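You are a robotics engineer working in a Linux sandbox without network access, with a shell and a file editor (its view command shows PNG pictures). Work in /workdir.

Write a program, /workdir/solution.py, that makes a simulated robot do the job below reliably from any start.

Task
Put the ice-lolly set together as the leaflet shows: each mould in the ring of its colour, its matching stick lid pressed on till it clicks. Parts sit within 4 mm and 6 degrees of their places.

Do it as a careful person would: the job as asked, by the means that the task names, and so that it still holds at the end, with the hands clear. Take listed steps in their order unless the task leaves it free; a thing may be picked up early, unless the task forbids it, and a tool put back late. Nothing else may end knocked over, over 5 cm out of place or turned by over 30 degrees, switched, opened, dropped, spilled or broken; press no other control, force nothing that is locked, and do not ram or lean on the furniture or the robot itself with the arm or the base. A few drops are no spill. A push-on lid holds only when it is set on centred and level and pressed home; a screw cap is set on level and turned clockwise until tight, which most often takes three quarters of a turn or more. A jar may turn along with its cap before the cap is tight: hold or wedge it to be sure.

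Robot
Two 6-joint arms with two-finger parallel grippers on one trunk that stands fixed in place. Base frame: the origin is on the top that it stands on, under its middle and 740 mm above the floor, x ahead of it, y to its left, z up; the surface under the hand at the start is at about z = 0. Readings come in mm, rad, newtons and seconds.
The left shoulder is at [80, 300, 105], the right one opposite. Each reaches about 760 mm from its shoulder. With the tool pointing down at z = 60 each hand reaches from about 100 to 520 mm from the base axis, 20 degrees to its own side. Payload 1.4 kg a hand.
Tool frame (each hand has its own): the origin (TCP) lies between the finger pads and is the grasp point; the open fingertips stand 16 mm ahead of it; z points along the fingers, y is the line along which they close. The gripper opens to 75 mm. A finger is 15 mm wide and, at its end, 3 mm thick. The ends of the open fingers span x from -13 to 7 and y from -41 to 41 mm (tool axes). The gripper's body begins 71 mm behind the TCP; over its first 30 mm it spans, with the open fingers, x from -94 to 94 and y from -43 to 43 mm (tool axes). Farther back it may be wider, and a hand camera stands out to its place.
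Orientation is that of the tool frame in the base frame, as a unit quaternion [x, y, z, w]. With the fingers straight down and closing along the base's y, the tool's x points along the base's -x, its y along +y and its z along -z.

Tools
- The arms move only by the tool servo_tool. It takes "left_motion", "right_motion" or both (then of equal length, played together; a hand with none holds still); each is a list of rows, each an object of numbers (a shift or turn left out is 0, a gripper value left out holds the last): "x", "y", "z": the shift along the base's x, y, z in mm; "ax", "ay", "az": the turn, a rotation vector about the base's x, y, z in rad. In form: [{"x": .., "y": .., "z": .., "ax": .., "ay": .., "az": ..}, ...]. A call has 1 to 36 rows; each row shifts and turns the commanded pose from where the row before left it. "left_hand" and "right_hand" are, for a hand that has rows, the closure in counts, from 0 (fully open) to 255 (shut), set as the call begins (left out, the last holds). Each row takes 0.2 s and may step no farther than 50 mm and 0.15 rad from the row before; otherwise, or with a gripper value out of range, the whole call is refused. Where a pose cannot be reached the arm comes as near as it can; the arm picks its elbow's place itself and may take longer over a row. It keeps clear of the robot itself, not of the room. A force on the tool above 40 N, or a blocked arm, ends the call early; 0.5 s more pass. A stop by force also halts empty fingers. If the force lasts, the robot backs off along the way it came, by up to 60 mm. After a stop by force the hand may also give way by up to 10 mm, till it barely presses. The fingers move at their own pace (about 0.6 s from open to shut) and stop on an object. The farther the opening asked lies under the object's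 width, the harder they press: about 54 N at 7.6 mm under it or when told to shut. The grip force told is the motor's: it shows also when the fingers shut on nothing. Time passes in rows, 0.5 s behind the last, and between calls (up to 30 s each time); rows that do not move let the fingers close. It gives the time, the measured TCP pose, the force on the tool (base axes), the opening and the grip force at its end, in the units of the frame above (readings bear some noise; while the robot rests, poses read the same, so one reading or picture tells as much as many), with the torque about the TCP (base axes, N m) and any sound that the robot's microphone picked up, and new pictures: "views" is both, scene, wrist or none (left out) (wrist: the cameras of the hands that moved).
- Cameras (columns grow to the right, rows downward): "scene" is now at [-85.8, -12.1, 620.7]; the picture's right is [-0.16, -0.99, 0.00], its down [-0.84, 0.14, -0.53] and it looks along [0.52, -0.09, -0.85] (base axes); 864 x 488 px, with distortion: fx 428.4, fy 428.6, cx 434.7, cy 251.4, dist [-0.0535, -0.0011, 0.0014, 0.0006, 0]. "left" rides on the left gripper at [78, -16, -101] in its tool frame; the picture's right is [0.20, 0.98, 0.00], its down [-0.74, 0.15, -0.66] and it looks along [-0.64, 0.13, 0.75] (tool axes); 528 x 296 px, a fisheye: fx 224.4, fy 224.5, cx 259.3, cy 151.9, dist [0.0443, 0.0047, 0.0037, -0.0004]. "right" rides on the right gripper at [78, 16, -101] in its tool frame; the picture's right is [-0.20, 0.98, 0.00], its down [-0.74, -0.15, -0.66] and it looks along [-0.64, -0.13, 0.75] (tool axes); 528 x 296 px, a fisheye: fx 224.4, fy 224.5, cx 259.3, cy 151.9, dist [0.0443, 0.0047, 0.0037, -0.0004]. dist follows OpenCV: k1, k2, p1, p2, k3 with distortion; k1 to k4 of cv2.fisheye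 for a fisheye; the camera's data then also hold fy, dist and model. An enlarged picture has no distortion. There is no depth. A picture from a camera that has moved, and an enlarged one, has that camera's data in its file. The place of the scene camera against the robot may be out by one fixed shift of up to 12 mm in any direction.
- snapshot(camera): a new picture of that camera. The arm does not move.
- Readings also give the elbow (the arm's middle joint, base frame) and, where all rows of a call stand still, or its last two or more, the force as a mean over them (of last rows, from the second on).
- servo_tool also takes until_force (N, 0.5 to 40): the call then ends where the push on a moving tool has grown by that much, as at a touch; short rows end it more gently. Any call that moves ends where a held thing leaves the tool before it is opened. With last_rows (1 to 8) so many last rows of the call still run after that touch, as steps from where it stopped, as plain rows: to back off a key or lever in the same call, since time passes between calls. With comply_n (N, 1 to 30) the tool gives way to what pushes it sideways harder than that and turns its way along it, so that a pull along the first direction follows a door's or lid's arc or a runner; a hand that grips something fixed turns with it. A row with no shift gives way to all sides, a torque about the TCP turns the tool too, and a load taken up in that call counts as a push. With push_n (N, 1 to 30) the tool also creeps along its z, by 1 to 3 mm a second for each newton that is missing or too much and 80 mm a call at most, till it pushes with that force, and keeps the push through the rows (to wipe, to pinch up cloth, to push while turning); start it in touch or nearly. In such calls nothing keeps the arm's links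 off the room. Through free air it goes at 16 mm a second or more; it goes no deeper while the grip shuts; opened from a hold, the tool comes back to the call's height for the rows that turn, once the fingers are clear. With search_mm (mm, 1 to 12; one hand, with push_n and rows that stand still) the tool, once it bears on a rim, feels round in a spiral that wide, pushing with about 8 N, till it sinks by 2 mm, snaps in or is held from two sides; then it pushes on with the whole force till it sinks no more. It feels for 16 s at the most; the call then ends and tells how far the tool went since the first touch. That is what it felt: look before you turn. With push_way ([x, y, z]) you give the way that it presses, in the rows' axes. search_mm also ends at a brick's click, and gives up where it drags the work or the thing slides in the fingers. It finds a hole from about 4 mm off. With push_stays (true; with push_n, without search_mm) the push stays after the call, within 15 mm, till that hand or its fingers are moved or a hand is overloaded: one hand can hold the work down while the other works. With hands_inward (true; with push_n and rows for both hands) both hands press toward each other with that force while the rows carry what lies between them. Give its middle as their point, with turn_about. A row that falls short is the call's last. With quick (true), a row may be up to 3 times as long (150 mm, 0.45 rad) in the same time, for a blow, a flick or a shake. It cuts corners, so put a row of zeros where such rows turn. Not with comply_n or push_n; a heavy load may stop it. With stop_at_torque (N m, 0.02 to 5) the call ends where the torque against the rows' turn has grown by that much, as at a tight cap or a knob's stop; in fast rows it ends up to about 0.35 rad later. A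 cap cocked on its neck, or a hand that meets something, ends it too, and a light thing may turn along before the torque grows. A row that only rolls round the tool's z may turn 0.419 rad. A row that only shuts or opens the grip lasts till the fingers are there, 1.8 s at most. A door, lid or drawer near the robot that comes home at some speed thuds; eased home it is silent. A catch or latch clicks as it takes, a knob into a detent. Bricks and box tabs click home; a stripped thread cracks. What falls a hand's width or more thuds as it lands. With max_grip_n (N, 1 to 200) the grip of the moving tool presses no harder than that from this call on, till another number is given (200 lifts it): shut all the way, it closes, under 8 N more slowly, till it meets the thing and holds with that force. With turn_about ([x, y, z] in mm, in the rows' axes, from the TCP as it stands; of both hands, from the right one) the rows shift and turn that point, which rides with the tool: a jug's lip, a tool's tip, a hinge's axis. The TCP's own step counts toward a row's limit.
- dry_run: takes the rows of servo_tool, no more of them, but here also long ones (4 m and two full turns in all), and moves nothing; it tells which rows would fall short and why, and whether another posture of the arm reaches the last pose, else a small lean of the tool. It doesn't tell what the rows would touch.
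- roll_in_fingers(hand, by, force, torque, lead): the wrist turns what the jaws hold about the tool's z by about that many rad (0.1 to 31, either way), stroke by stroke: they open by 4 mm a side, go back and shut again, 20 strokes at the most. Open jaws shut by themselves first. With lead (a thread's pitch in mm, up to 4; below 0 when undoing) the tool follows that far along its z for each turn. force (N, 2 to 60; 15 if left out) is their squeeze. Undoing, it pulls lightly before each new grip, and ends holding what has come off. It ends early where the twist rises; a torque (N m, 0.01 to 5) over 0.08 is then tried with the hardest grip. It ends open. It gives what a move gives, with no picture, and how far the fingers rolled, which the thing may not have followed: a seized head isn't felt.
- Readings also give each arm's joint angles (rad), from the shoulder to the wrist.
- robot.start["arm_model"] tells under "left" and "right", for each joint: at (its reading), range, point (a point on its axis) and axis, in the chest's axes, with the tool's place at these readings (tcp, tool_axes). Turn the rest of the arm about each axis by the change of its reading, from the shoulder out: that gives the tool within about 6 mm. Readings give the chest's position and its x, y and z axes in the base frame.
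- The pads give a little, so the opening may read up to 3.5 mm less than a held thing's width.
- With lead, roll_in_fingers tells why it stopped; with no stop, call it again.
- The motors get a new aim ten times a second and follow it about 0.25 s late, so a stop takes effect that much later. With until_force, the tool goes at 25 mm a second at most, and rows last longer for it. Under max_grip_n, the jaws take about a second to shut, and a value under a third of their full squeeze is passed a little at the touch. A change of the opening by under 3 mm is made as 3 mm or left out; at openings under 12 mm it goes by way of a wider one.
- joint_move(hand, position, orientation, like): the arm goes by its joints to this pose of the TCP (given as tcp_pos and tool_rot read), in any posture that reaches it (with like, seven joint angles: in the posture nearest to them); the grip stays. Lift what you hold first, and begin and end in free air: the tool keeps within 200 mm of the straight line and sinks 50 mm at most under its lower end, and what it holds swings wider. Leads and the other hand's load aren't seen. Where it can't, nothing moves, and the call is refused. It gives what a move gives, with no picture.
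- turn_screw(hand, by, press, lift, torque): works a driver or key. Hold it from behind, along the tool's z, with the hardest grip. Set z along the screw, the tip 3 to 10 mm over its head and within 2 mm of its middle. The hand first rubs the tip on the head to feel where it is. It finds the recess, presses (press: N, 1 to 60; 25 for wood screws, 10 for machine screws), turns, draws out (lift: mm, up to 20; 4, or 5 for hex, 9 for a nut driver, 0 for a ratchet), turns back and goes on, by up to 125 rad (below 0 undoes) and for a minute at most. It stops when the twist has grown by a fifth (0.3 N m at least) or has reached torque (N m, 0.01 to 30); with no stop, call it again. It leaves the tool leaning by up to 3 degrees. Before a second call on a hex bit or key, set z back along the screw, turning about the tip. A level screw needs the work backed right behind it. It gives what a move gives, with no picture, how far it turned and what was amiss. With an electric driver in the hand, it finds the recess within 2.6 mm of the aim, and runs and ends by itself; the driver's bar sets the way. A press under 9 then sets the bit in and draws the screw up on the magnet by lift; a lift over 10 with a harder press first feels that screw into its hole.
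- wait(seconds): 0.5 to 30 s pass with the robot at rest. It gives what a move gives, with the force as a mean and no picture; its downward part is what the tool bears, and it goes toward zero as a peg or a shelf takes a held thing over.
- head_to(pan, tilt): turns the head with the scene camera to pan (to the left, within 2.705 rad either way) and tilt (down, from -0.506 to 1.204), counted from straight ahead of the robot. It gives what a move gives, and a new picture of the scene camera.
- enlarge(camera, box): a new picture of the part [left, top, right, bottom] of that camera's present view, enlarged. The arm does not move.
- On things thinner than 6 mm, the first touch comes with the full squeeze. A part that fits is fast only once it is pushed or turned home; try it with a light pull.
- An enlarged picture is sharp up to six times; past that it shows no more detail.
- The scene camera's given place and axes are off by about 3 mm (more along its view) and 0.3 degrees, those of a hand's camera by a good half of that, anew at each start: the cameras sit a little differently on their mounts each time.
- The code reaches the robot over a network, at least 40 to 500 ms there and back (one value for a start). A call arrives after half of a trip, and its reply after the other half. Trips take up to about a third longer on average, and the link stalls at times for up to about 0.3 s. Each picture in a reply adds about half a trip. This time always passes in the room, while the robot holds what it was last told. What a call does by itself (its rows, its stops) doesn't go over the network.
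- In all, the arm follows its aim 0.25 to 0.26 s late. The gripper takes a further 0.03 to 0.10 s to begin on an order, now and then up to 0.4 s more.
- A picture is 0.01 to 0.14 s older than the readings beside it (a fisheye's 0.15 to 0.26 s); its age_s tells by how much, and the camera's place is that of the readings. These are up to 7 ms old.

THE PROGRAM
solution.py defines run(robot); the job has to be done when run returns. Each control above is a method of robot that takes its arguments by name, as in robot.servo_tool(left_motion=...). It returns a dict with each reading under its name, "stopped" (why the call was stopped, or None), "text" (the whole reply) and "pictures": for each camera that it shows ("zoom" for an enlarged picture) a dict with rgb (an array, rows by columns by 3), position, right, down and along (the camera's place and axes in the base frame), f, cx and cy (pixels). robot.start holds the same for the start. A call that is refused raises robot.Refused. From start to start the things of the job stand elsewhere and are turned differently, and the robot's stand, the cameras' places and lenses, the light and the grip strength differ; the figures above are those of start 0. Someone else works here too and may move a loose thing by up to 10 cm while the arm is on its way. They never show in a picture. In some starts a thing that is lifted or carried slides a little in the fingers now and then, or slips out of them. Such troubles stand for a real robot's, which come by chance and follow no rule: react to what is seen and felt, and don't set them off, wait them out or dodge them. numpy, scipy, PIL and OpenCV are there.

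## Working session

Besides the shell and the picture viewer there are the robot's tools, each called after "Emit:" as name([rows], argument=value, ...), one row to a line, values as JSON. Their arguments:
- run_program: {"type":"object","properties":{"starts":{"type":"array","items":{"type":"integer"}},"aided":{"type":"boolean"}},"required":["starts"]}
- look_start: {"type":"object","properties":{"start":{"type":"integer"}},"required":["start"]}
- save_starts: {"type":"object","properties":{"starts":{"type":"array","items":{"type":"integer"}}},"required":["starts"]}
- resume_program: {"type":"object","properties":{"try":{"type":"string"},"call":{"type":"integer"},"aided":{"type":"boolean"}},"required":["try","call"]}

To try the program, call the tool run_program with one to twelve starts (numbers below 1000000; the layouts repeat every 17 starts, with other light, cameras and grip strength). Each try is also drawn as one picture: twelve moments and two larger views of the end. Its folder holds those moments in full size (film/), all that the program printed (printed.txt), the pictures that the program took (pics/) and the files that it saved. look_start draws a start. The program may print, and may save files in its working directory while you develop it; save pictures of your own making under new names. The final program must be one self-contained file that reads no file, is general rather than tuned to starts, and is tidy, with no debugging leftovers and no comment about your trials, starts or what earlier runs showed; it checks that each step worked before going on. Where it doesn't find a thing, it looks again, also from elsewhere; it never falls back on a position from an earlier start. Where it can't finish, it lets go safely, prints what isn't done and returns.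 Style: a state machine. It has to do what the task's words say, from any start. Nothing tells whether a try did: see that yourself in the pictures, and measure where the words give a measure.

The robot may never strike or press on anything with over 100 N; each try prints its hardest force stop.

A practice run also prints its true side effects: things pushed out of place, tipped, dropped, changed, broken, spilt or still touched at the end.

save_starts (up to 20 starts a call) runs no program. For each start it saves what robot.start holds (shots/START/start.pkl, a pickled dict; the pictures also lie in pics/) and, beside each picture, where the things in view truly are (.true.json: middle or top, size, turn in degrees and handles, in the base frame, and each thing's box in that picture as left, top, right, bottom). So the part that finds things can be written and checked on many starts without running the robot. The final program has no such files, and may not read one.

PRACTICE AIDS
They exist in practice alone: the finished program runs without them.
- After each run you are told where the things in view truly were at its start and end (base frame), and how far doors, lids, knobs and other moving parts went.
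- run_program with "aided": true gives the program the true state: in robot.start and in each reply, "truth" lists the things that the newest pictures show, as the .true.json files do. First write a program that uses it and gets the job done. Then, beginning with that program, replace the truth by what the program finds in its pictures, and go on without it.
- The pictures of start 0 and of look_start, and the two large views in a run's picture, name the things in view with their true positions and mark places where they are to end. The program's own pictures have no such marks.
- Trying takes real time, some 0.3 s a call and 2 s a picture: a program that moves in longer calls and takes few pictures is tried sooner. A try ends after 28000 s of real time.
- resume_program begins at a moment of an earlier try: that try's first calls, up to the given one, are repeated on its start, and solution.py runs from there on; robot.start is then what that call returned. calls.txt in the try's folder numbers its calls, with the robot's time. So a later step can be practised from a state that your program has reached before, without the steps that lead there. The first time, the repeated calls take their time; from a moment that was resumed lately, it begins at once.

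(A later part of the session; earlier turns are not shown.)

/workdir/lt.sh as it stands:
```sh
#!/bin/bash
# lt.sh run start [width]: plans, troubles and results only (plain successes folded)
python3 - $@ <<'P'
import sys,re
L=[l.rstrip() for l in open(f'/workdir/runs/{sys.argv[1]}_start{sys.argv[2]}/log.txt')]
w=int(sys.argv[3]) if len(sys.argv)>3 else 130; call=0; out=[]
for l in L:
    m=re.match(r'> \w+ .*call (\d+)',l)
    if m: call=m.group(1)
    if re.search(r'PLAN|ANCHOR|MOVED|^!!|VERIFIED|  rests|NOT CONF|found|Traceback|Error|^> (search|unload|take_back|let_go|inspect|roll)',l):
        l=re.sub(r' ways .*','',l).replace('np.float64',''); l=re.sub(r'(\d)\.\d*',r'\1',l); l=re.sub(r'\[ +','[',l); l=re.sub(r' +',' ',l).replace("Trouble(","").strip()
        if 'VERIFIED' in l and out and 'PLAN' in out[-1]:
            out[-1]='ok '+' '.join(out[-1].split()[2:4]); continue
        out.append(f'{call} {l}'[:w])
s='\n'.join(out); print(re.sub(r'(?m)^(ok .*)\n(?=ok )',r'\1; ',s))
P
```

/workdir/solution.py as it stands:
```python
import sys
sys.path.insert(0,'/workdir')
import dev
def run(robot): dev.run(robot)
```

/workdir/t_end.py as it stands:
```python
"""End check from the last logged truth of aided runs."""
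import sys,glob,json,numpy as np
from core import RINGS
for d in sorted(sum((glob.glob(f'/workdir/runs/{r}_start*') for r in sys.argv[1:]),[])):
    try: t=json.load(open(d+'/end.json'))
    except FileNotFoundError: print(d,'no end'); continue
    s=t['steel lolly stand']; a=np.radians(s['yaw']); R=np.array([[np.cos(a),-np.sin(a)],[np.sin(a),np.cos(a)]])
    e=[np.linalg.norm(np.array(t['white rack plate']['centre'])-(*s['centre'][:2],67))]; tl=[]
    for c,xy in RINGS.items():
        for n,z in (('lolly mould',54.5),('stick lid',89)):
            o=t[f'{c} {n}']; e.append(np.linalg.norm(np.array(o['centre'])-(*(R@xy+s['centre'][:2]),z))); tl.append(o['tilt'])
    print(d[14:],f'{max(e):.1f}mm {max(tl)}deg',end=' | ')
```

Emit:
run_program(starts=[206,207,208,209,210,211,212,213,214,215,217,220], aided=true)

```text
start 206: the program ran to its end; ended at 1133 s after 523 calls; force stops 0; side effects: none; picture: runs/064_start206/film.png
truly, at the start (base frame, mm): steel lolly stand middle [299.0, -79.0, 34.0], turned 76.0 degrees; white rack plate middle [255.0, -432.0, 25.0], turned 83.0 degrees; green lolly mould middle [528.0, 210.0, 51.0], turned -115.0 degrees; purple lolly mould middle [415.0, 225.0, 51.0], turned -90.0 degrees; orange lolly mould middle [511.0, 135.0, 51.0], turned -95.0 degrees; yellow lolly mould middle [266.0, 303.0, 51.0], turned 177.0 degrees; red lolly mould middle [245.0, 218.0, 51.0], turned 81.0 degrees; blue lolly mould middle [330.0, 145.0, 51.0], turned -90.0 degrees; blue stick lid middle [554.0, -152.0, 17.0], turned -128.0 degrees; yellow stick lid middle [494.0, -377.0, 56.0], turned -90.0 degrees; red stick lid middle [552.0, -438.0, 24.0], turned -24.0 degrees; orange stick lid middle [488.0, -110.0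, 24.0], turned -173.0 degrees; green stick lid middle [419.0, -378.0, 56.0], turned -90.0 degrees; purple stick lid middle [467.0, -536.0, 24.0], turned -24.0 degrees; left mould board middle [375.0, 225.0, 22.0], turned -90.0 degrees; small teal t-shirt middle [369.0, 449.0, 43.0], its own corners (two of the hem, then the upper outer ends) [[363.0, 514.0, 5.0], [372.0, 456.0, 5.0], [263.0, 413.0, 5.0], [444.0, 502.0, 5.0]], the middle of its top edge [347.0, 403.0, 12.0], 16% lying open
truly, at the end (base frame, mm): steel lolly stand middle [299.0, -79.0, 34.0], turned 76.0 degrees; white rack plate middle [299.0, -80.0, 67.0], turned 76.0 degrees; green lolly mould middle [329.0, -153.0, 55.0], turned -179.0 degrees; purple lolly mould middle [360.0, -30.0, 55.0], turned -122.0 degrees; orange lolly mould middle [254.0, -68.0, 55.0], turned 146.0 degrees; yellow lolly mould middle [270.0, -5.0, 55.0], turned 35.0 degrees; red lolly mould middle [239.0, -129.0, 55.0], turned -32.0 degrees; blue lolly mould middle [342.0, -90.0, 55.0], turned -119.0 degrees; blue stick lid middle [342.0, -90.0, 89.0], turned -10.0 degrees; yellow stick lid middle [270.0, -5.0, 89.0], turned -29.0 degrees; red stick lid middle [239.0, -129.0, 89.0], turned -141.0 degrees; orange stick lid middle [254.0, -68.0, 89.0], turned -90.0 degrees; green stick lid middle [329.0, -153.0, 89.0], turned -31.0 degrees; purple stick lid middle [360.0, -30.0, 89.0], turned 87.0 degrees
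calls 523 undone 0 carries 18 troubles 0 real 827s cpu 111s

start 207: the program ran to its end; ended at 909 s after 462 calls; force stops 0; side effects: none; picture: runs/064_start207/film.png
truly, at the start (base frame, mm): steel lolly stand middle [351.0, -1.0, 34.0], turned 169.0 degrees; white rack plate middle [204.0, -303.0, 25.0], turned -90.0 degrees; green lolly mould middle [451.0, 339.0, 51.0], turned -43.0 degrees; purple lolly mould middle [456.0, 230.0, 51.0], turned 78.0 degrees; orange lolly mould middle [419.0, 161.0, 51.0], turned -140.0 degrees; yellow lolly mould middle [189.0, 376.0, 51.0], turned 124.0 degrees; red lolly mould middle [175.0, 234.0, 51.0], turned -69.0 degrees; blue lolly mould middle [280.0, 195.0, 51.0], turned -90.0 degrees; blue stick lid middle [445.0, -156.0, 24.0], turned 114.0 degrees; yellow stick lid middle [573.0, -418.0, 24.0], turned -109.0 degrees; red stick lid middle [404.0, -399.0, 56.0], turned -100.0 degrees; orange stick lid middle [357.0, -229.0, 56.0], turned -100.0 degrees; green stick lid middle [343.0, -308.0, 56.0], turned -100.0 degrees; purple stick lid middle [330.0, -386.0, 56.0], turned -100.0 degrees; right mould board middle [297.0, -300.0, 32.0], turned -100.0 degrees; left mould board middle [325.0, 275.0, 22.0], turned -90.0 degrees
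truly, at the end (base frame, mm): steel lolly stand middle [351.0, -1.0, 34.0], turned 169.0 degrees; white rack plate middle [351.0, -1.0, 67.0], turned 169.0 degrees; green lolly mould middle [423.0, 31.0, 55.0], turned -91.0 degrees; purple lolly mould middle [297.0, 57.0, 55.0], turned 34.0 degrees; orange lolly mould middle [344.0, -46.0, 55.0], turned -170.0 degrees; yellow lolly mould middle [281.0, -34.0, 55.0], turned -25.0 degrees; red lolly mould middle [407.0, -58.0, 55.0], turned -146.0 degrees; blue lolly mould middle [360.0, 45.0, 55.0], turned 9.0 degrees; blue stick lid middle [360.0, 45.0, 89.0], turned 90.0 degrees; yellow stick lid middle [281.0, -34.0, 89.0], turned 99.0 degrees; red stick lid middle [407.0, -58.0, 89.0], turned -44.0 degrees; orange stick lid middle [344.0, -46.0, 89.0], turned -40.0 degrees; green stick lid middle [423.0, 31.0, 89.0], turned 2.0 degrees; purple stick lid middle [297.0, 57.0, 89.0], turned 19.0 degrees
calls 462 undone 0 carries 16 troubles 0 real 657s cpu 55s

start 208: the program ran to its end; ended at 931 s after 456 calls; force stops 0; side effects: none; picture: runs/064_start208/film.png
truly, at the start (base frame, mm): steel lolly stand middle [376.0, -162.0, 34.0], turned -145.0 degrees; white rack plate middle [249.0, -478.0, 25.0], turned 110.0 degrees; green lolly mould middle [415.0, 205.0, 51.0], turned -90.0 degrees; purple lolly mould middle [488.0, 108.0, 51.0], turned -165.0 degrees; orange lolly mould middle [415.0, 45.0, 51.0], turned -90.0 degrees; yellow lolly mould middle [330.0, 205.0, 51.0], turned -90.0 degrees; red lolly mould middle [244.0, 202.0, 51.0], turned -163.0 degrees; blue lolly mould middle [495.0, 181.0, 51.0], turned 52.0 degrees; blue stick lid middle [545.0, -233.0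, 24.0], turned -82.0 degrees; yellow stick lid middle [580.0, -459.0, 17.0], turned 73.0 degrees; red stick lid middle [497.0, -565.0, 56.0], turned -90.0 degrees; orange stick lid middle [422.0, -405.0, 56.0], turned -90.0 degrees; green stick lid middle [422.0, -485.0, 56.0], turned -90.0 degrees; purple stick lid middle [422.0, -565.0, 56.0], turned -90.0 degrees; small teal t-shirt middle [366.0, 349.0, 42.0], its own corners (two of the hem, then the upper outer ends) [[363.0, 414.0, 5.0], [372.0, 356.0, 5.0], [263.0, 313.0, 5.0], [444.0, 402.0, 5.0]], the middle of its top edge [346.0, 303.0, 12.0], 17% lying open; washing basket middle [355.0, 355.0, 45.0], turned 180.0 degrees
truly, at the end (base frame, mm): steel lolly stand middle [376.0, -162.0, 34.0], turned -145.0 degrees; white rack plate middle [377.0, -162.0, 67.0], turned -145.0 degrees; green lolly mould middle [403.0, -88.0, 55.0], turned 153.0 degrees; purple lolly mould middle [298.0, -162.0, 55.0], turned 145.0 degrees; orange lolly mould middle [403.0, -199.0, 55.0], turned -160.0 degrees; yellow lolly mould middle [350.0, -236.0, 55.0], turned 169.0 degrees; red lolly mould middle [457.0, -163.0, 55.0], turned 132.0 degrees; blue lolly mould middle [351.0, -123.0, 55.0], turned -10.0 degrees; blue stick lid middle [351.0, -123.0, 89.0], turned -176.0 degrees; yellow stick lid middle [350.0, -236.0, 89.0], turned -118.0 degrees; red stick lid middle [457.0, -163.0, 89.0], turned -39.0 degrees; orange stick lid middle [403.0, -199.0, 89.0], turned -61.0 degrees; green stick lid middle [403.0, -88.0, 89.0], turned -32.0 degrees; purple stick lid middle [298.0, -162.0, 89.0], turned -33.0 degrees
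calls 456 undone 0 carries 16 troubles 0 real 689s cpu 61s

start 209: the program ran to its end; ended at 1047 s after 511 calls; force stops 0; side effects: none; picture: runs/064_start209/film.png
truly, at the start (base frame, mm): steel lolly stand middle [373.0, -196.0, 34.0], turned 173.0 degrees; white rack plate middle [242.0, -512.0, 25.0], turned 167.0 degrees; green lolly mould middle [415.0, 205.0, 51.0], turned -90.0 degrees; purple lolly mould middle [415.0, 125.0, 51.0], turned -90.0 degrees; orange lolly mould middle [428.0, -88.0, 23.0], turned -16.0 degrees; yellow lolly mould middle [238.0, 176.0, 51.0], turned -16.0 degrees; red lolly mould middle [206.0, 91.0, 43.0], turned 131.0 degrees; blue lolly mould middle [481.0, 103.0, 51.0], turned -148.0 degrees; blue stick lid middle [497.0, -405.0, 56.0], turned -90.0 degrees; yellow stick lid middle [497.0, -485.0, 56.0], turned -90.0 degrees; red stick lid middle [545.0, -653.0, 24.0], turned -96.0 degrees; orange stick lid middle [514.0, -221.0, 17.0], turned -157.0 degrees; green stick lid middle [422.0, -485.0, 56.0], turned -90.0 degrees; purple stick lid middle [414.0, -651.0, 24.0], turned -130.0 degrees; small teal t-shirt middle [369.0, 349.0, 42.0], its own corners (two of the hem, then the upper outer ends) [[363.0, 414.0, 5.0], [372.0, 356.0, 5.0], [263.0, 313.0, 5.0], [444.0, 402.0, 5.0]], the middle of its top edge [347.0, 303.0, 12.0], 17% lying open; washing basket middle [355.0, 355.0, 45.0], turned 180.0 degrees
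truly, at the end (base frame, mm): steel lolly stand middle [373.0, -196.0, 34.0], turned 173.0 degrees; white rack plate middle [374.0, -196.0, 67.0], turned 173.0 degrees; green lolly mould middle [443.0, -158.0, 55.0], turned -127.0 degrees; purple lolly mould middle [316.0, -143.0, 55.0], turned -111.0 degrees; orange lolly mould middle [367.0, -242.0, 55.0], turned 138.0 degrees; yellow lolly mould middle [305.0, -234.0, 55.0], turned -22.0 degrees; red lolly mould middle [432.0, -250.0, 55.0], turned 75.0 degrees; blue lolly mould middle [379.0, -150.0, 55.0], turned -165.0 degrees; blue stick lid middle [379.0, -150.0, 89.0], turned -55.0 degrees; yellow stick lid middle [305.0, -234.0, 89.0], turned -84.0 degrees; red stick lid middle [432.0, -250.0, 89.0], turned 128.0 degrees; orange stick lid middle [367.0, -242.0, 89.0], turned -178.0 degrees; green stick lid middle [443.0, -158.0, 89.0], turned -41.0 degrees; purple stick lid middle [316.0, -143.0, 89.0], turned 161.0 degrees
calls 511 undone 0 carries 17 troubles 0 real 757s cpu 69s

start 210: the program ran to its end; ended at 1063 s after 557 calls; force stops 0; side effects: none; picture: runs/064_start210/film.png
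truly, at the start (base frame, mm): steel lolly stand middle [329.0, 45.0, 34.0], turned -26.0 degrees; white rack plate middle [269.0, -388.0, 25.0], turned -80.0 degrees; green lolly mould middle [483.0, 336.0, 51.0], turned -59.0 degrees; purple lolly mould middle [415.0, 325.0, 51.0], turned -90.0 degrees; orange lolly mould middle [515.0, 208.0, 51.0], turned 155.0 degrees; yellow lolly mould middle [257.0, 266.0, 51.0], turned 123.0 degrees; red lolly mould middle [265.0, 419.0, 51.0], turned -145.0 degrees; blue lolly mould middle [330.0, 245.0, 51.0], turned -90.0 degrees; blue stick lid middle [555.0, -106.0, 24.0], turned 81.0 degrees; yellow stick lid middle [482.0, -294.0, 56.0], turned -91.0 degrees; red stick lid middle [414.0, -521.0, 24.0], turned 132.0 degrees; orange stick lid middle [517.0, 31.0, 24.0], turned 2.0 degrees; green stick lid middle [407.0, -293.0, 56.0], turned -91.0 degrees; purple stick lid middle [404.0, -487.0, 24.0], turned -109.0 degrees; right mould board middle [360.0, -292.0, 32.0], turned -91.0 degrees; left mould board middle [375.0, 325.0, 22.0], turned -90.0 degrees
truly, at the end (base frame, mm): steel lolly stand middle [329.0, 45.0, 34.0], turned -26.0 degrees; white rack plate middle [328.0, 45.0, 67.0], turned -25.0 degrees; green lolly mould middle [251.0, 31.0, 55.0], turned -125.0 degrees; purple lolly mould middle [366.0, -25.0, 55.0], turned -130.0 degrees; orange lolly mould middle [349.0, 87.0, 55.0], turned 178.0 degrees; yellow lolly mould middle [407.0, 59.0, 55.0], turned 140.0 degrees; red lolly mould middle [290.0, 113.0, 55.0], turned 78.0 degrees; blue lolly mould middle [309.0, 4.0, 55.0], turned -115.0 degrees; blue stick lid middle [309.0, 4.0, 89.0], turned 61.0 degrees; yellow stick lid middle [407.0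, 59.0, 89.0], turned -40.0 degrees; red stick lid middle [290.0, 113.0, 89.0], turned 50.0 degrees; orange stick lid middle [349.0, 87.0, 89.0], turned -59.0 degrees; green stick lid middle [251.0, 31.0, 89.0], turned -27.0 degrees; purple stick lid middle [366.0, -25.0, 89.0], turned -67.0 degrees
calls 557 undone 0 carries 20 troubles 1 real 799s cpu 85s

start 211: the program ran to its end; ended at 1077 s after 562 calls; force stops 0; side effects: none; picture: runs/064_start211/film.png
truly, at the start (base frame, mm): steel lolly stand middle [295.0, 58.0, 34.0], turned -11.0 degrees; white rack plate middle [278.0, -221.0, 25.0], turned -174.0 degrees; green lolly mould middle [497.0, 408.0, 51.0], turned -141.0 degrees; purple lolly mould middle [485.0, 296.0, 51.0], turned -28.0 degrees; orange lolly mould middle [504.0, 50.0, 43.0], turned 59.0 degrees; yellow lolly mould middle [240.0, 381.0, 51.0], turned 180.0 degrees; red lolly mould middle [246.0, 281.0, 51.0], turned -113.0 degrees; blue lolly mould middle [330.0, 245.0, 51.0], turned -90.0 degrees; blue stick lid middle [463.0, -30.0, 24.0], turned -107.0 degrees; yellow stick lid middle [476.0, -446.0, 24.0], turned -8.0 degrees; red stick lid middle [318.0, -420.0, 32.0], turned -128.0 degrees; orange stick lid middle [439.0, -208.0, 56.0], turned -89.0 degrees; green stick lid middle [440.0, -288.0, 56.0], turned -89.0 degrees; purple stick lid middle [606.0, -534.0, 24.0], turned 64.0 degrees; left mould board middle [375.0, 325.0, 22.0], turned -90.0 degrees; right mould board middle [393.0, -288.0, 32.0], turned -89.0 degrees
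truly, at the end (base frame, mm): steel lolly stand middle [295.0, 58.0, 34.0], turned -11.0 degrees; white rack plate middle [296.0, 57.0, 67.0], turned -11.0 degrees; green lolly mould middle [225.0, 25.0, 55.0], turned 175.0 degrees; purple lolly mould middle [350.0, 0.0, 55.0], turned -74.0 degrees; orange lolly mould middle [306.0, 103.0, 55.0], turned 129.0 degrees; yellow lolly mould middle [369.0, 89.0, 55.0], turned -179.0 degrees; red lolly mould middle [243.0, 115.0, 55.0], turned -54.0 degrees; blue lolly mould middle [287.0, 11.0, 55.0], turned -86.0 degrees; blue stick lid middle [287.0, 11.0, 89.0], turned -106.0 degrees; yellow stick lid middle [369.0, 89.0, 89.0], turned -49.0 degrees; red stick lid middle [243.0, 115.0, 89.0], turned -126.0 degrees; orange stick lid middle [306.0, 103.0, 89.0], turned -44.0 degrees; green stick lid middle [225.0, 25.0, 89.0], turned 158.0 degrees; purple stick lid middle [350.0, 0.0, 89.0], turned -98.0 degrees
calls 562 undone 0 carries 19 troubles 3 real 836s cpu 84s

start 212: the program ran to its end; ended at 978 s after 489 calls; force stops 0; side effects: none; picture: runs/064_start212/film.png
truly, at the start (base frame, mm): steel lolly stand middle [361.0, 7.0, 34.0], turned 179.0 degrees; white rack plate middle [265.0, -237.0, 25.0], turned -93.0 degrees; green lolly mould middle [415.0, 405.0, 51.0], turned -90.0 degrees; purple lolly mould middle [511.0, 402.0, 51.0], turned 68.0 degrees; orange lolly mould middle [395.0, 186.0, 51.0], turned -150.0 degrees; yellow lolly mould middle [330.0, 405.0, 51.0], turned -90.0 degrees; red lolly mould middle [258.0, 380.0, 51.0], turned 118.0 degrees; blue lolly mould middle [619.0, 269.0, 18.0], turned -100.0 degrees; blue stick lid middle [543.0, -129.0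, 24.0], turned -30.0 degrees; yellow stick lid middle [497.0, -285.0, 56.0], turned -90.0 degrees; red stick lid middle [376.0, -439.0, 24.0], turned -102.0 degrees; orange stick lid middle [450.0, -129.0, 24.0], turned 52.0 degrees; green stick lid middle [494.0, -485.0, 24.0], turned -83.0 degrees; purple stick lid middle [422.0, -365.0, 56.0], turned -90.0 degrees; left mould board middle [375.0, 325.0, 22.0], turned -90.0 degrees; right mould board middle [375.0, -285.0, 32.0], turned -90.0 degrees
truly, at the end (base frame, mm): steel lolly stand middle [361.0, 7.0, 34.0], turned 179.0 degrees; white rack plate middle [361.0, 7.0, 67.0], turned 179.0 degrees; green lolly mould middle [426.0, 53.0, 55.0], turned -136.0 degrees; purple lolly mould middle [299.0, 56.0, 55.0], turned 13.0 degrees; orange lolly mould middle [360.0, -40.0, 55.0], turned -173.0 degrees; yellow lolly mould middle [296.0, -37.0, 55.0], turned -131.0 degrees; red lolly mould middle [425.0, -41.0, 55.0], turned -4.0 degrees; blue lolly mould middle [362.0, 52.0, 55.0], turned -2.0 degrees; blue stick lid middle [362.0, 52.0, 89.0], turned 114.0 degrees; yellow stick lid middle [296.0, -37.0, 89.0], turned -48.0 degrees; red stick lid middle [425.0, -41.0, 89.0], turned -171.0 degrees; orange stick lid middle [360.0, -40.0, 89.0], turned 147.0 degrees; green stick lid middle [426.0, 53.0, 89.0], turned 113.0 degrees; purple stick lid middle [299.0, 56.0, 89.0], turned -15.0 degrees
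calls 489 undone 0 carries 18 troubles 0 real 711s cpu 63s

start 213: the program ran to its end; ended at 1115 s after 592 calls; force stops 0; side effects: none; picture: runs/064_start213/film.png
truly, at the start (base frame, mm): steel lolly stand middle [303.0, -173.0, 34.0], turned -151.0 degrees; white rack plate middle [226.0, -482.0, 25.0], turned -87.0 degrees; green lolly mould middle [447.0, 206.0, 51.0], turned 13.0 degrees; purple lolly mould middle [499.0, 131.0, 51.0], turned 0.0 degrees; orange lolly mould middle [483.0, 19.0, 51.0], turned 164.0 degrees; yellow lolly mould middle [217.0, 218.0, 51.0], turned 111.0 degrees; red lolly mould middle [209.0, 74.0, 51.0], turned -18.0 degrees; blue lolly mould middle [301.0, 40.0, 51.0], turned -90.0 degrees; blue stick lid middle [471.0, -386.0, 56.0], turned -79.0 degrees; yellow stick lid middle [517.0, -624.0, 23.0], turned 0.0 degrees; red stick lid middle [501.0, -543.0, 56.0], turned -79.0 degrees; orange stick lid middle [352.0, -418.0, 32.0], turned -98.0 degrees; green stick lid middle [412.0, -478.0, 56.0], turned -79.0 degrees; purple stick lid middle [324.0, -690.0, 24.0], turned -30.0 degrees; small teal t-shirt middle [369.0, 349.0, 42.0], its own corners (two of the hem, then the upper outer ends) [[363.0, 414.0, 5.0], [372.0, 356.0, 5.0], [263.0, 313.0, 5.0], [444.0, 402.0, 5.0]], the middle of its top edge [347.0, 303.0, 12.0], 17% lying open; washing basket middle [355.0, 355.0, 45.0], turned 180.0 degrees
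truly, at the end (base frame, mm): steel lolly stand middle [303.0, -173.0, 34.0], turned -151.0 degrees; white rack plate middle [304.0, -173.0, 67.0], turned -151.0 degrees; green lolly mould middle [338.0, -102.0, 55.0], turned 20.0 degrees; purple lolly mould middle [226.0, -166.0, 55.0], turned -46.0 degrees; orange lolly mould middle [326.0, -213.0, 55.0], turned 126.0 degrees; yellow lolly mould middle [271.0, -245.0, 55.0], turned -12.0 degrees; red lolly mould middle [382.0, -183.0, 55.0], turned -69.0 degrees; blue lolly mould middle [282.0, -134.0, 55.0], turned -75.0 degrees; blue stick lid middle [282.0, -134.0, 89.0], turned -35.0 degrees; yellow stick lid middle [271.0, -245.0, 89.0], turned -43.0 degrees; red stick lid middle [382.0, -183.0, 89.0], turned -33.0 degrees; orange stick lid middle [326.0, -213.0, 89.0], turned -172.0 degrees; green stick lid middle [338.0, -102.0, 89.0], turned -18.0 degrees; purple stick lid middle [226.0, -166.0, 89.0], turned 63.0 degrees
calls 592 undone 0 carries 19 troubles 1 real 868s cpu 105s

start 214: the program ran to its end; ended at 1163 s after 677 calls; force stops 0; side effects: none; picture: runs/064_start214/film.png
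truly, at the start (base frame, mm): steel lolly stand middle [381.0, -77.0, 34.0], turned -90.0 degrees; white rack plate middle [293.0, -456.0, 25.0], turned 95.0 degrees; green lolly mould middle [510.0, 287.0, 51.0], turned 130.0 degrees; purple lolly mould middle [418.0, 208.0, 51.0], turned -91.0 degrees; orange lolly mould middle [517.0, 84.0, 51.0], turned 88.0 degrees; yellow lolly mould middle [228.0, 231.0, 51.0], turned 62.0 degrees; red lolly mould middle [202.0, 157.0, 43.0], turned -93.0 degrees; blue lolly mould middle [625.0, 216.0, 18.0], turned -100.0 degrees; blue stick lid middle [484.0, -303.0, 56.0], turned -82.0 degrees; yellow stick lid middle [496.0, -382.0, 56.0], turned -82.0 degrees; red stick lid middle [491.0, -595.0, 24.0], turned -5.0 degrees; orange stick lid middle [413.0, -217.0, 24.0], turned 75.0 degrees; green stick lid middle [421.0, -393.0, 56.0], turned -82.0 degrees; purple stick lid middle [507.0, -635.0, 24.0], turned 158.0 degrees; left mould board middle [378.0, 209.0, 22.0], turned -91.0 degrees; small teal t-shirt middle [369.0, 449.0, 43.0], its own corners (two of the hem, then the upper outer ends) [[363.0, 514.0, 5.0], [372.0, 456.0, 5.0], [263.0, 413.0, 5.0], [444.0, 502.0, 5.0]], the middle of its top edge [347.0, 403.0, 12.0], 16% lying open
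truly, at the end (base frame, mm): steel lolly stand middle [381.0, -77.0, 34.0], turned -90.0 degrees; white rack plate middle [382.0, -76.0, 67.0], turned -90.0 degrees; green lolly mould middle [337.0, -11.0, 55.0], turned 77.0 degrees; purple lolly mould middle [337.0, -140.0, 55.0], turned -167.0 degrees; orange lolly mould middle [428.0, -76.0, 55.0], turned 61.0 degrees; yellow lolly mould middle [427.0, -140.0, 55.0], turned 16.0 degrees; red lolly mould middle [428.0, -13.0, 55.0], turned -105.0 degrees; blue lolly mould middle [336.0, -76.0, 55.0], turned 165.0 degrees; blue stick lid middle [336.0, -76.0, 89.0], turned -32.0 degrees; yellow stick lid middle [427.0, -140.0, 89.0], turned -31.0 degrees; red stick lid middle [428.0, -13.0, 89.0], turned -149.0 degrees; orange stick lid middle [428.0, -76.0, 89.0], turned 84.0 degrees; green stick lid middle [337.0, -11.0, 89.0], turned -1.0 degrees; purple stick lid middle [337.0, -140.0, 89.0], turned 79.0 degrees
calls 677 undone 0 carries 19 troubles 0 real 949s cpu 134s

start 215: the program ran to its end; ended at 1086 s after 521 calls; force stops 0; side effects: none; picture: runs/064_start215/film.png
truly, at the start (base frame, mm): steel lolly stand middle [242.0, -74.0, 34.0], turned -75.0 degrees; white rack plate middle [244.0, -461.0, 25.0], turned 92.0 degrees; green lolly mould middle [473.0, 265.0, 51.0], turned 66.0 degrees; purple lolly mould middle [462.0, 153.0, 51.0], turned 137.0 degrees; orange lolly mould middle [383.0, 18.0, 19.0], turned 158.0 degrees; yellow lolly mould middle [173.0, 278.0, 51.0], turned 92.0 degrees; red lolly mould middle [178.0, 201.0, 51.0], turned 129.0 degrees; blue lolly mould middle [280.0, 145.0, 51.0], turned -90.0 degrees; blue stick lid middle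 [458.0, -150.0, 24.0], turned 158.0 degrees; yellow stick lid middle [499.0, -639.0, 24.0], turned -79.0 degrees; red stick lid middle [443.0, -446.0, 56.0], turned -90.0 degrees; orange stick lid middle [321.0, -273.0, 32.0], turned -21.0 degrees; green stick lid middle [367.0, -366.0, 56.0], turned -90.0 degrees; purple stick lid middle [368.0, -446.0, 56.0], turned -90.0 degrees; left mould board middle [325.0, 225.0, 22.0], turned -90.0 degrees; small teal t-shirt middle [319.0, 449.0, 43.0], its own corners (two of the hem, then the upper outer ends) [[313.0, 514.0, 5.0], [322.0, 456.0, 5.0], [213.0, 413.0, 5.0], [394.0, 502.0, 5.0]], the middle of its top edge [297.0, 403.0, 12.0], 16% lying open
truly, at the end (base frame, mm): steel lolly stand middle [242.0, -74.0, 34.0], turned -75.0 degrees; white rack plate middle [242.0, -73.0, 67.0], turned -75.0 degrees; green lolly mould middle [182.0, -22.0, 55.0], turned -1.0 degrees; purple lolly mould middle [214.0, -146.0, 55.0], turned 90.0 degrees; orange lolly mould middle [286.0, -61.0, 55.0], turned -149.0 degrees; yellow lolly mould middle [301.0, -123.0, 55.0], turned 60.0 degrees; red lolly mould middle [270.0, 1.0, 55.0], turned 102.0 degrees; blue lolly mould middle [198.0, -83.0, 55.0], turned -120.0 degrees; blue stick lid middle [198.0, -83.0, 89.0], turned -160.0 degrees; yellow stick lid middle [301.0, -123.0, 89.0], turned 2.0 degrees; red stick lid middle [270.0, 1.0, 89.0], turned -1.0 degrees; orange stick lid middle [286.0, -61.0, 89.0], turned -154.0 degrees; green stick lid middle [182.0, -22.0, 89.0], turned -1.0 degrees; purple stick lid middle [214.0, -146.0, 89.0], turned -46.0 degrees
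calls 521 undone 0 carries 17 troubles 0 real 776s cpu 74s

start 217: the program ran to its end; ended at 1303 s after 595 calls; force stops 0; side effects: none; picture: runs/064_start217/film.png
truly, at the start (base frame, mm): steel lolly stand middle [326.0, 43.0, 34.0], turned 178.0 degrees; white rack plate middle [235.0, -321.0, 25.0], turned -99.0 degrees; green lolly mould middle [468.0, 426.0, 51.0], turned 84.0 degrees; purple lolly mould middle [489.0, 337.0, 51.0], turned -72.0 degrees; orange lolly mould middle [499.0, 78.0, 43.0], turned -37.0 degrees; yellow lolly mould middle [276.0, 425.0, 51.0], turned 176.0 degrees; red lolly mould middle [254.0, 342.0, 51.0], turned -24.0 degrees; blue lolly mould middle [315.0, 136.0, 25.0], turned 127.0 degrees; blue stick lid middle [498.0, -104.0, 24.0], turned -131.0 degrees; yellow stick lid middle [418.0, -324.0, 32.0], turned -131.0 degrees; orange stick lid middle [374.0, -185.0, 32.0], turned 92.0 degrees; green stick lid middle [357.0, -392.0, 32.0], turned -71.0 degrees; purple stick lid middle [418.0, -392.0, 56.0], turned -94.0 degrees; right mould board middle [377.0, -309.0, 32.0], turned -94.0 degrees; left mould board middle [375.0, 325.0, 22.0], turned -90.0 degrees; small teal t-shirt middle [369.0, 549.0, 43.0], its own corners (two of the hem, then the upper outer ends) [[363.0, 614.0, 5.0], [372.0, 556.0, 5.0], [263.0, 513.0, 5.0], [444.0, 602.0, 5.0]], the middle of its top edge [347.0, 503.0, 12.0], 16% lying open
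truly, at the end (base frame, mm): steel lolly stand middle [326.0, 43.0, 34.0], turned 178.0 degrees; white rack plate middle [326.0, 43.0, 67.0], turned 178.0 degrees; green lolly mould middle [392.0, 87.0, 55.0], turned 5.0 degrees; purple lolly mould middle [262.0, 90.0, 55.0], turned -137.0 degrees; orange lolly mould middle [325.0, -2.0, 55.0], turned -49.0 degrees; yellow lolly mould middle [261.0, -1.0, 55.0], turned 50.0 degrees; red lolly mould middle [389.0, -5.0, 55.0], turned -117.0 degrees; blue lolly mould middle [327.0, 88.0, 55.0], turned 177.0 degrees; blue stick lid middle [327.0, 88.0, 89.0], turned -132.0 degrees; yellow stick lid middle [261.0, -1.0, 89.0], turned -71.0 degrees; red stick lid middle [389.0, -5.0, 89.0], turned -32.0 degrees; orange stick lid middle [325.0, -2.0, 89.0], turned -141.0 degrees; green stick lid middle [392.0, 87.0, 89.0], turned -139.0 degrees; purple stick lid middle [262.0, 90.0, 89.0], turned -163.0 degrees
calls 595 undone 0 carries 21 troubles 0 real 1133s cpu 292s

start 220: the program ran to its end; ended at 1225 s after 594 calls; force stops 0; side effects: none; picture: runs/064_start220/film.png
truly, at the start (base frame, mm): steel lolly stand middle [381.0, 9.0, 34.0], turned 158.0 degrees; white rack plate middle [246.0, -279.0, 25.0], turned 177.0 degrees; green lolly mould middle [524.0, 263.0, 51.0], turned -9.0 degrees; purple lolly mould middle [516.0, 344.0, 51.0], turned 136.0 degrees; orange lolly mould middle [474.0, 191.0, 51.0], turned 89.0 degrees; yellow lolly mould middle [280.0, 404.0, 51.0], turned -162.0 degrees; red lolly mould middle [235.0, 293.0, 51.0], turned -70.0 degrees; blue lolly mould middle [324.0, 231.0, 51.0], turned -95.0 degrees; blue stick lid middle [497.0, -205.0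, 56.0], turned -90.0 degrees; yellow stick lid middle [497.0, -285.0, 56.0], turned -90.0 degrees; red stick lid middle [559.0, -394.0, 24.0], turned -3.0 degrees; orange stick lid middle [373.0, -159.0, 32.0], turned -141.0 degrees; green stick lid middle [390.0, -373.0, 32.0], turned -27.0 degrees; purple stick lid middle [474.0, -445.0, 24.0], turned -37.0 degrees; right mould board middle [375.0, -285.0, 32.0], turned -90.0 degrees; left mould board middle [375.0, 307.0, 22.0], turned -95.0 degrees
truly, at the end (base frame, mm): steel lolly stand middle [381.0, 9.0, 34.0], turned 158.0 degrees; white rack plate middle [382.0, 9.0, 67.0], turned 157.0 degrees; green lolly mould middle [459.0, 27.0, 55.0], turned -42.0 degrees; purple lolly mould middle [341.0, 76.0, 55.0], turned 89.0 degrees; orange lolly mould middle [364.0, -35.0, 55.0], turned 51.0 degrees; yellow lolly mould middle [307.0, -9.0, 55.0], turned 80.0 degrees; red lolly mould middle [425.0, -58.0, 55.0], turned -45.0 degrees; blue lolly mould middle [400.0, 52.0, 55.0], turned -87.0 degrees; blue stick lid middle [400.0, 52.0, 89.0], turned -39.0 degrees; yellow stick lid middle [307.0, -9.0, 89.0], turned -34.0 degrees; red stick lid middle [425.0, -58.0, 89.0], turned -149.0 degrees; orange stick lid middle [364.0, -35.0, 89.0], turned 88.0 degrees; green stick lid middle [459.0, 27.0, 89.0], turned -152.0 degrees; purple stick lid middle [341.0, 76.0, 89.0], turned -145.0 degrees
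calls 594 undone 0 carries 21 troubles 0 real 908s cpu 105s
```

```bash
cd /workdir && cp core.py keep/v6.py && cp core.py solution.py; python3 t_end.py 064; echo; for s in 210 211 213 214; do echo "== $s"; ./lt.sh 064 $s 150 | grep -E '!!|MOVED|NOT CONF|search'; done
```

```text
064_start206 2.2mm 0deg | 064_start207 2.0mm 0deg | 064_start208 2.2mm 0deg | 064_start209 1.3mm 0deg | 064_start210 2.2mm 0deg | 064_start211 3.1mm 0deg | 064_start212 2.3mm 0deg | 064_start213 2.6mm 0deg | 064_start214 2.9mm 0deg | 064_start215 3.0mm 0deg | 064_start217 2.1mm 0deg | 064_start220 2.7mm 0deg | 
== 210
111 MOVED yellow lolly mould [406, 58, 69] -> [405, 59, 55] t 6 call 112
183 MOVED red lolly mould [291, 113, 66] -> [291, 113, 55] t 0 call 184
347 MOVED purple stick lid [405, -487, 24] -> [398, -449, 24] t 112 call 349
361 fit117 NOT CONFIRMED purple lid [404 -486 24] t112 ((18), (369))
362 fit118 NOT CONFIRMED purple lid [404 -486 24] t112 ((246), (2226))
386 MOVED red stick lid [328, -309, 26] -> [327, -315, 25] t 70 call 387
430 !! carry 'the right arm was stopped: stopped in row 25 (right hand): the held thing left the tool; the commanded pose is now the measured one')
== 211
50 !! seat_plate 'the plate did not go down into its place')
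247 !! approach 'the hand met something on its way to the yellow lid')
283 MOVED yellow stick lid [294, -241, 28] -> [297, -248, 25] t 70 call 284
510 !! carry 'the right arm was stopped: stopped in row 10 (right hand): the held thing left the tool; the commanded pose is now the measured one')
== 213
37 fit11 NOT CONFIRMED purple lid [324 -689 24] t112 ((186), (84))
268 fit89 NOT CONFIRMED purple lid [324 -689 24] t112 ((174), (96))
333 fit106 NOT CONFIRMED purple lid [324 -689 24] t112 ((168), (102))
363 fit113 NOT CONFIRMED purple lid [324 -689 24] t112 ((180), (93))
402 fit123 NOT CONFIRMED purple lid [324 -689 24] t112 ((183), (84))
437 fit133 NOT CONFIRMED purple lid [324 -689 24] t112 ((177), (126))
482 !! carry 'the right arm was stopped: stopped in row 23 (right hand): the held thing left the tool; the commanded pose is now the measured one')
== 214
39 fit11 NOT CONFIRMED purple lid [509 -636 24] t112 ((42), (51))
68 fit18 NOT CONFIRMED purple lid [509 -636 24] t112 ((42), (63))
106 fit28 NOT CONFIRMED purple lid [509 -636 24] t112 ((42), (63))
170 fit47 NOT CONFIRMED purple lid [509 -636 24] t112 ((45), (57))
207 fit57 NOT CONFIRMED purple lid [509 -636 24] t112 ((42), (51))
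244 fit67 NOT CONFIRMED purple lid [509 -636 24] t112 ((39), (69))
277 fit74 NOT CONFIRMED purple lid [509 -636 24] t112 ((48), (54))
314 fit84 NOT CONFIRMED purple lid [509 -636 24] t112 ((48), (66))
350 fit94 NOT CONFIRMED purple lid [509 -636 24] t112 ((45), (51))
391 fit104 NOT CONFIRMED purple lid [509 -636 24] t112 ((39), (66))
425 fit111 NOT CONFIRMED purple lid [509 -636 24] t112 ((42), (51))
466 fit121 NOT CONFIRMED purple lid [509 -636 24] t112 ((48), (69))
```

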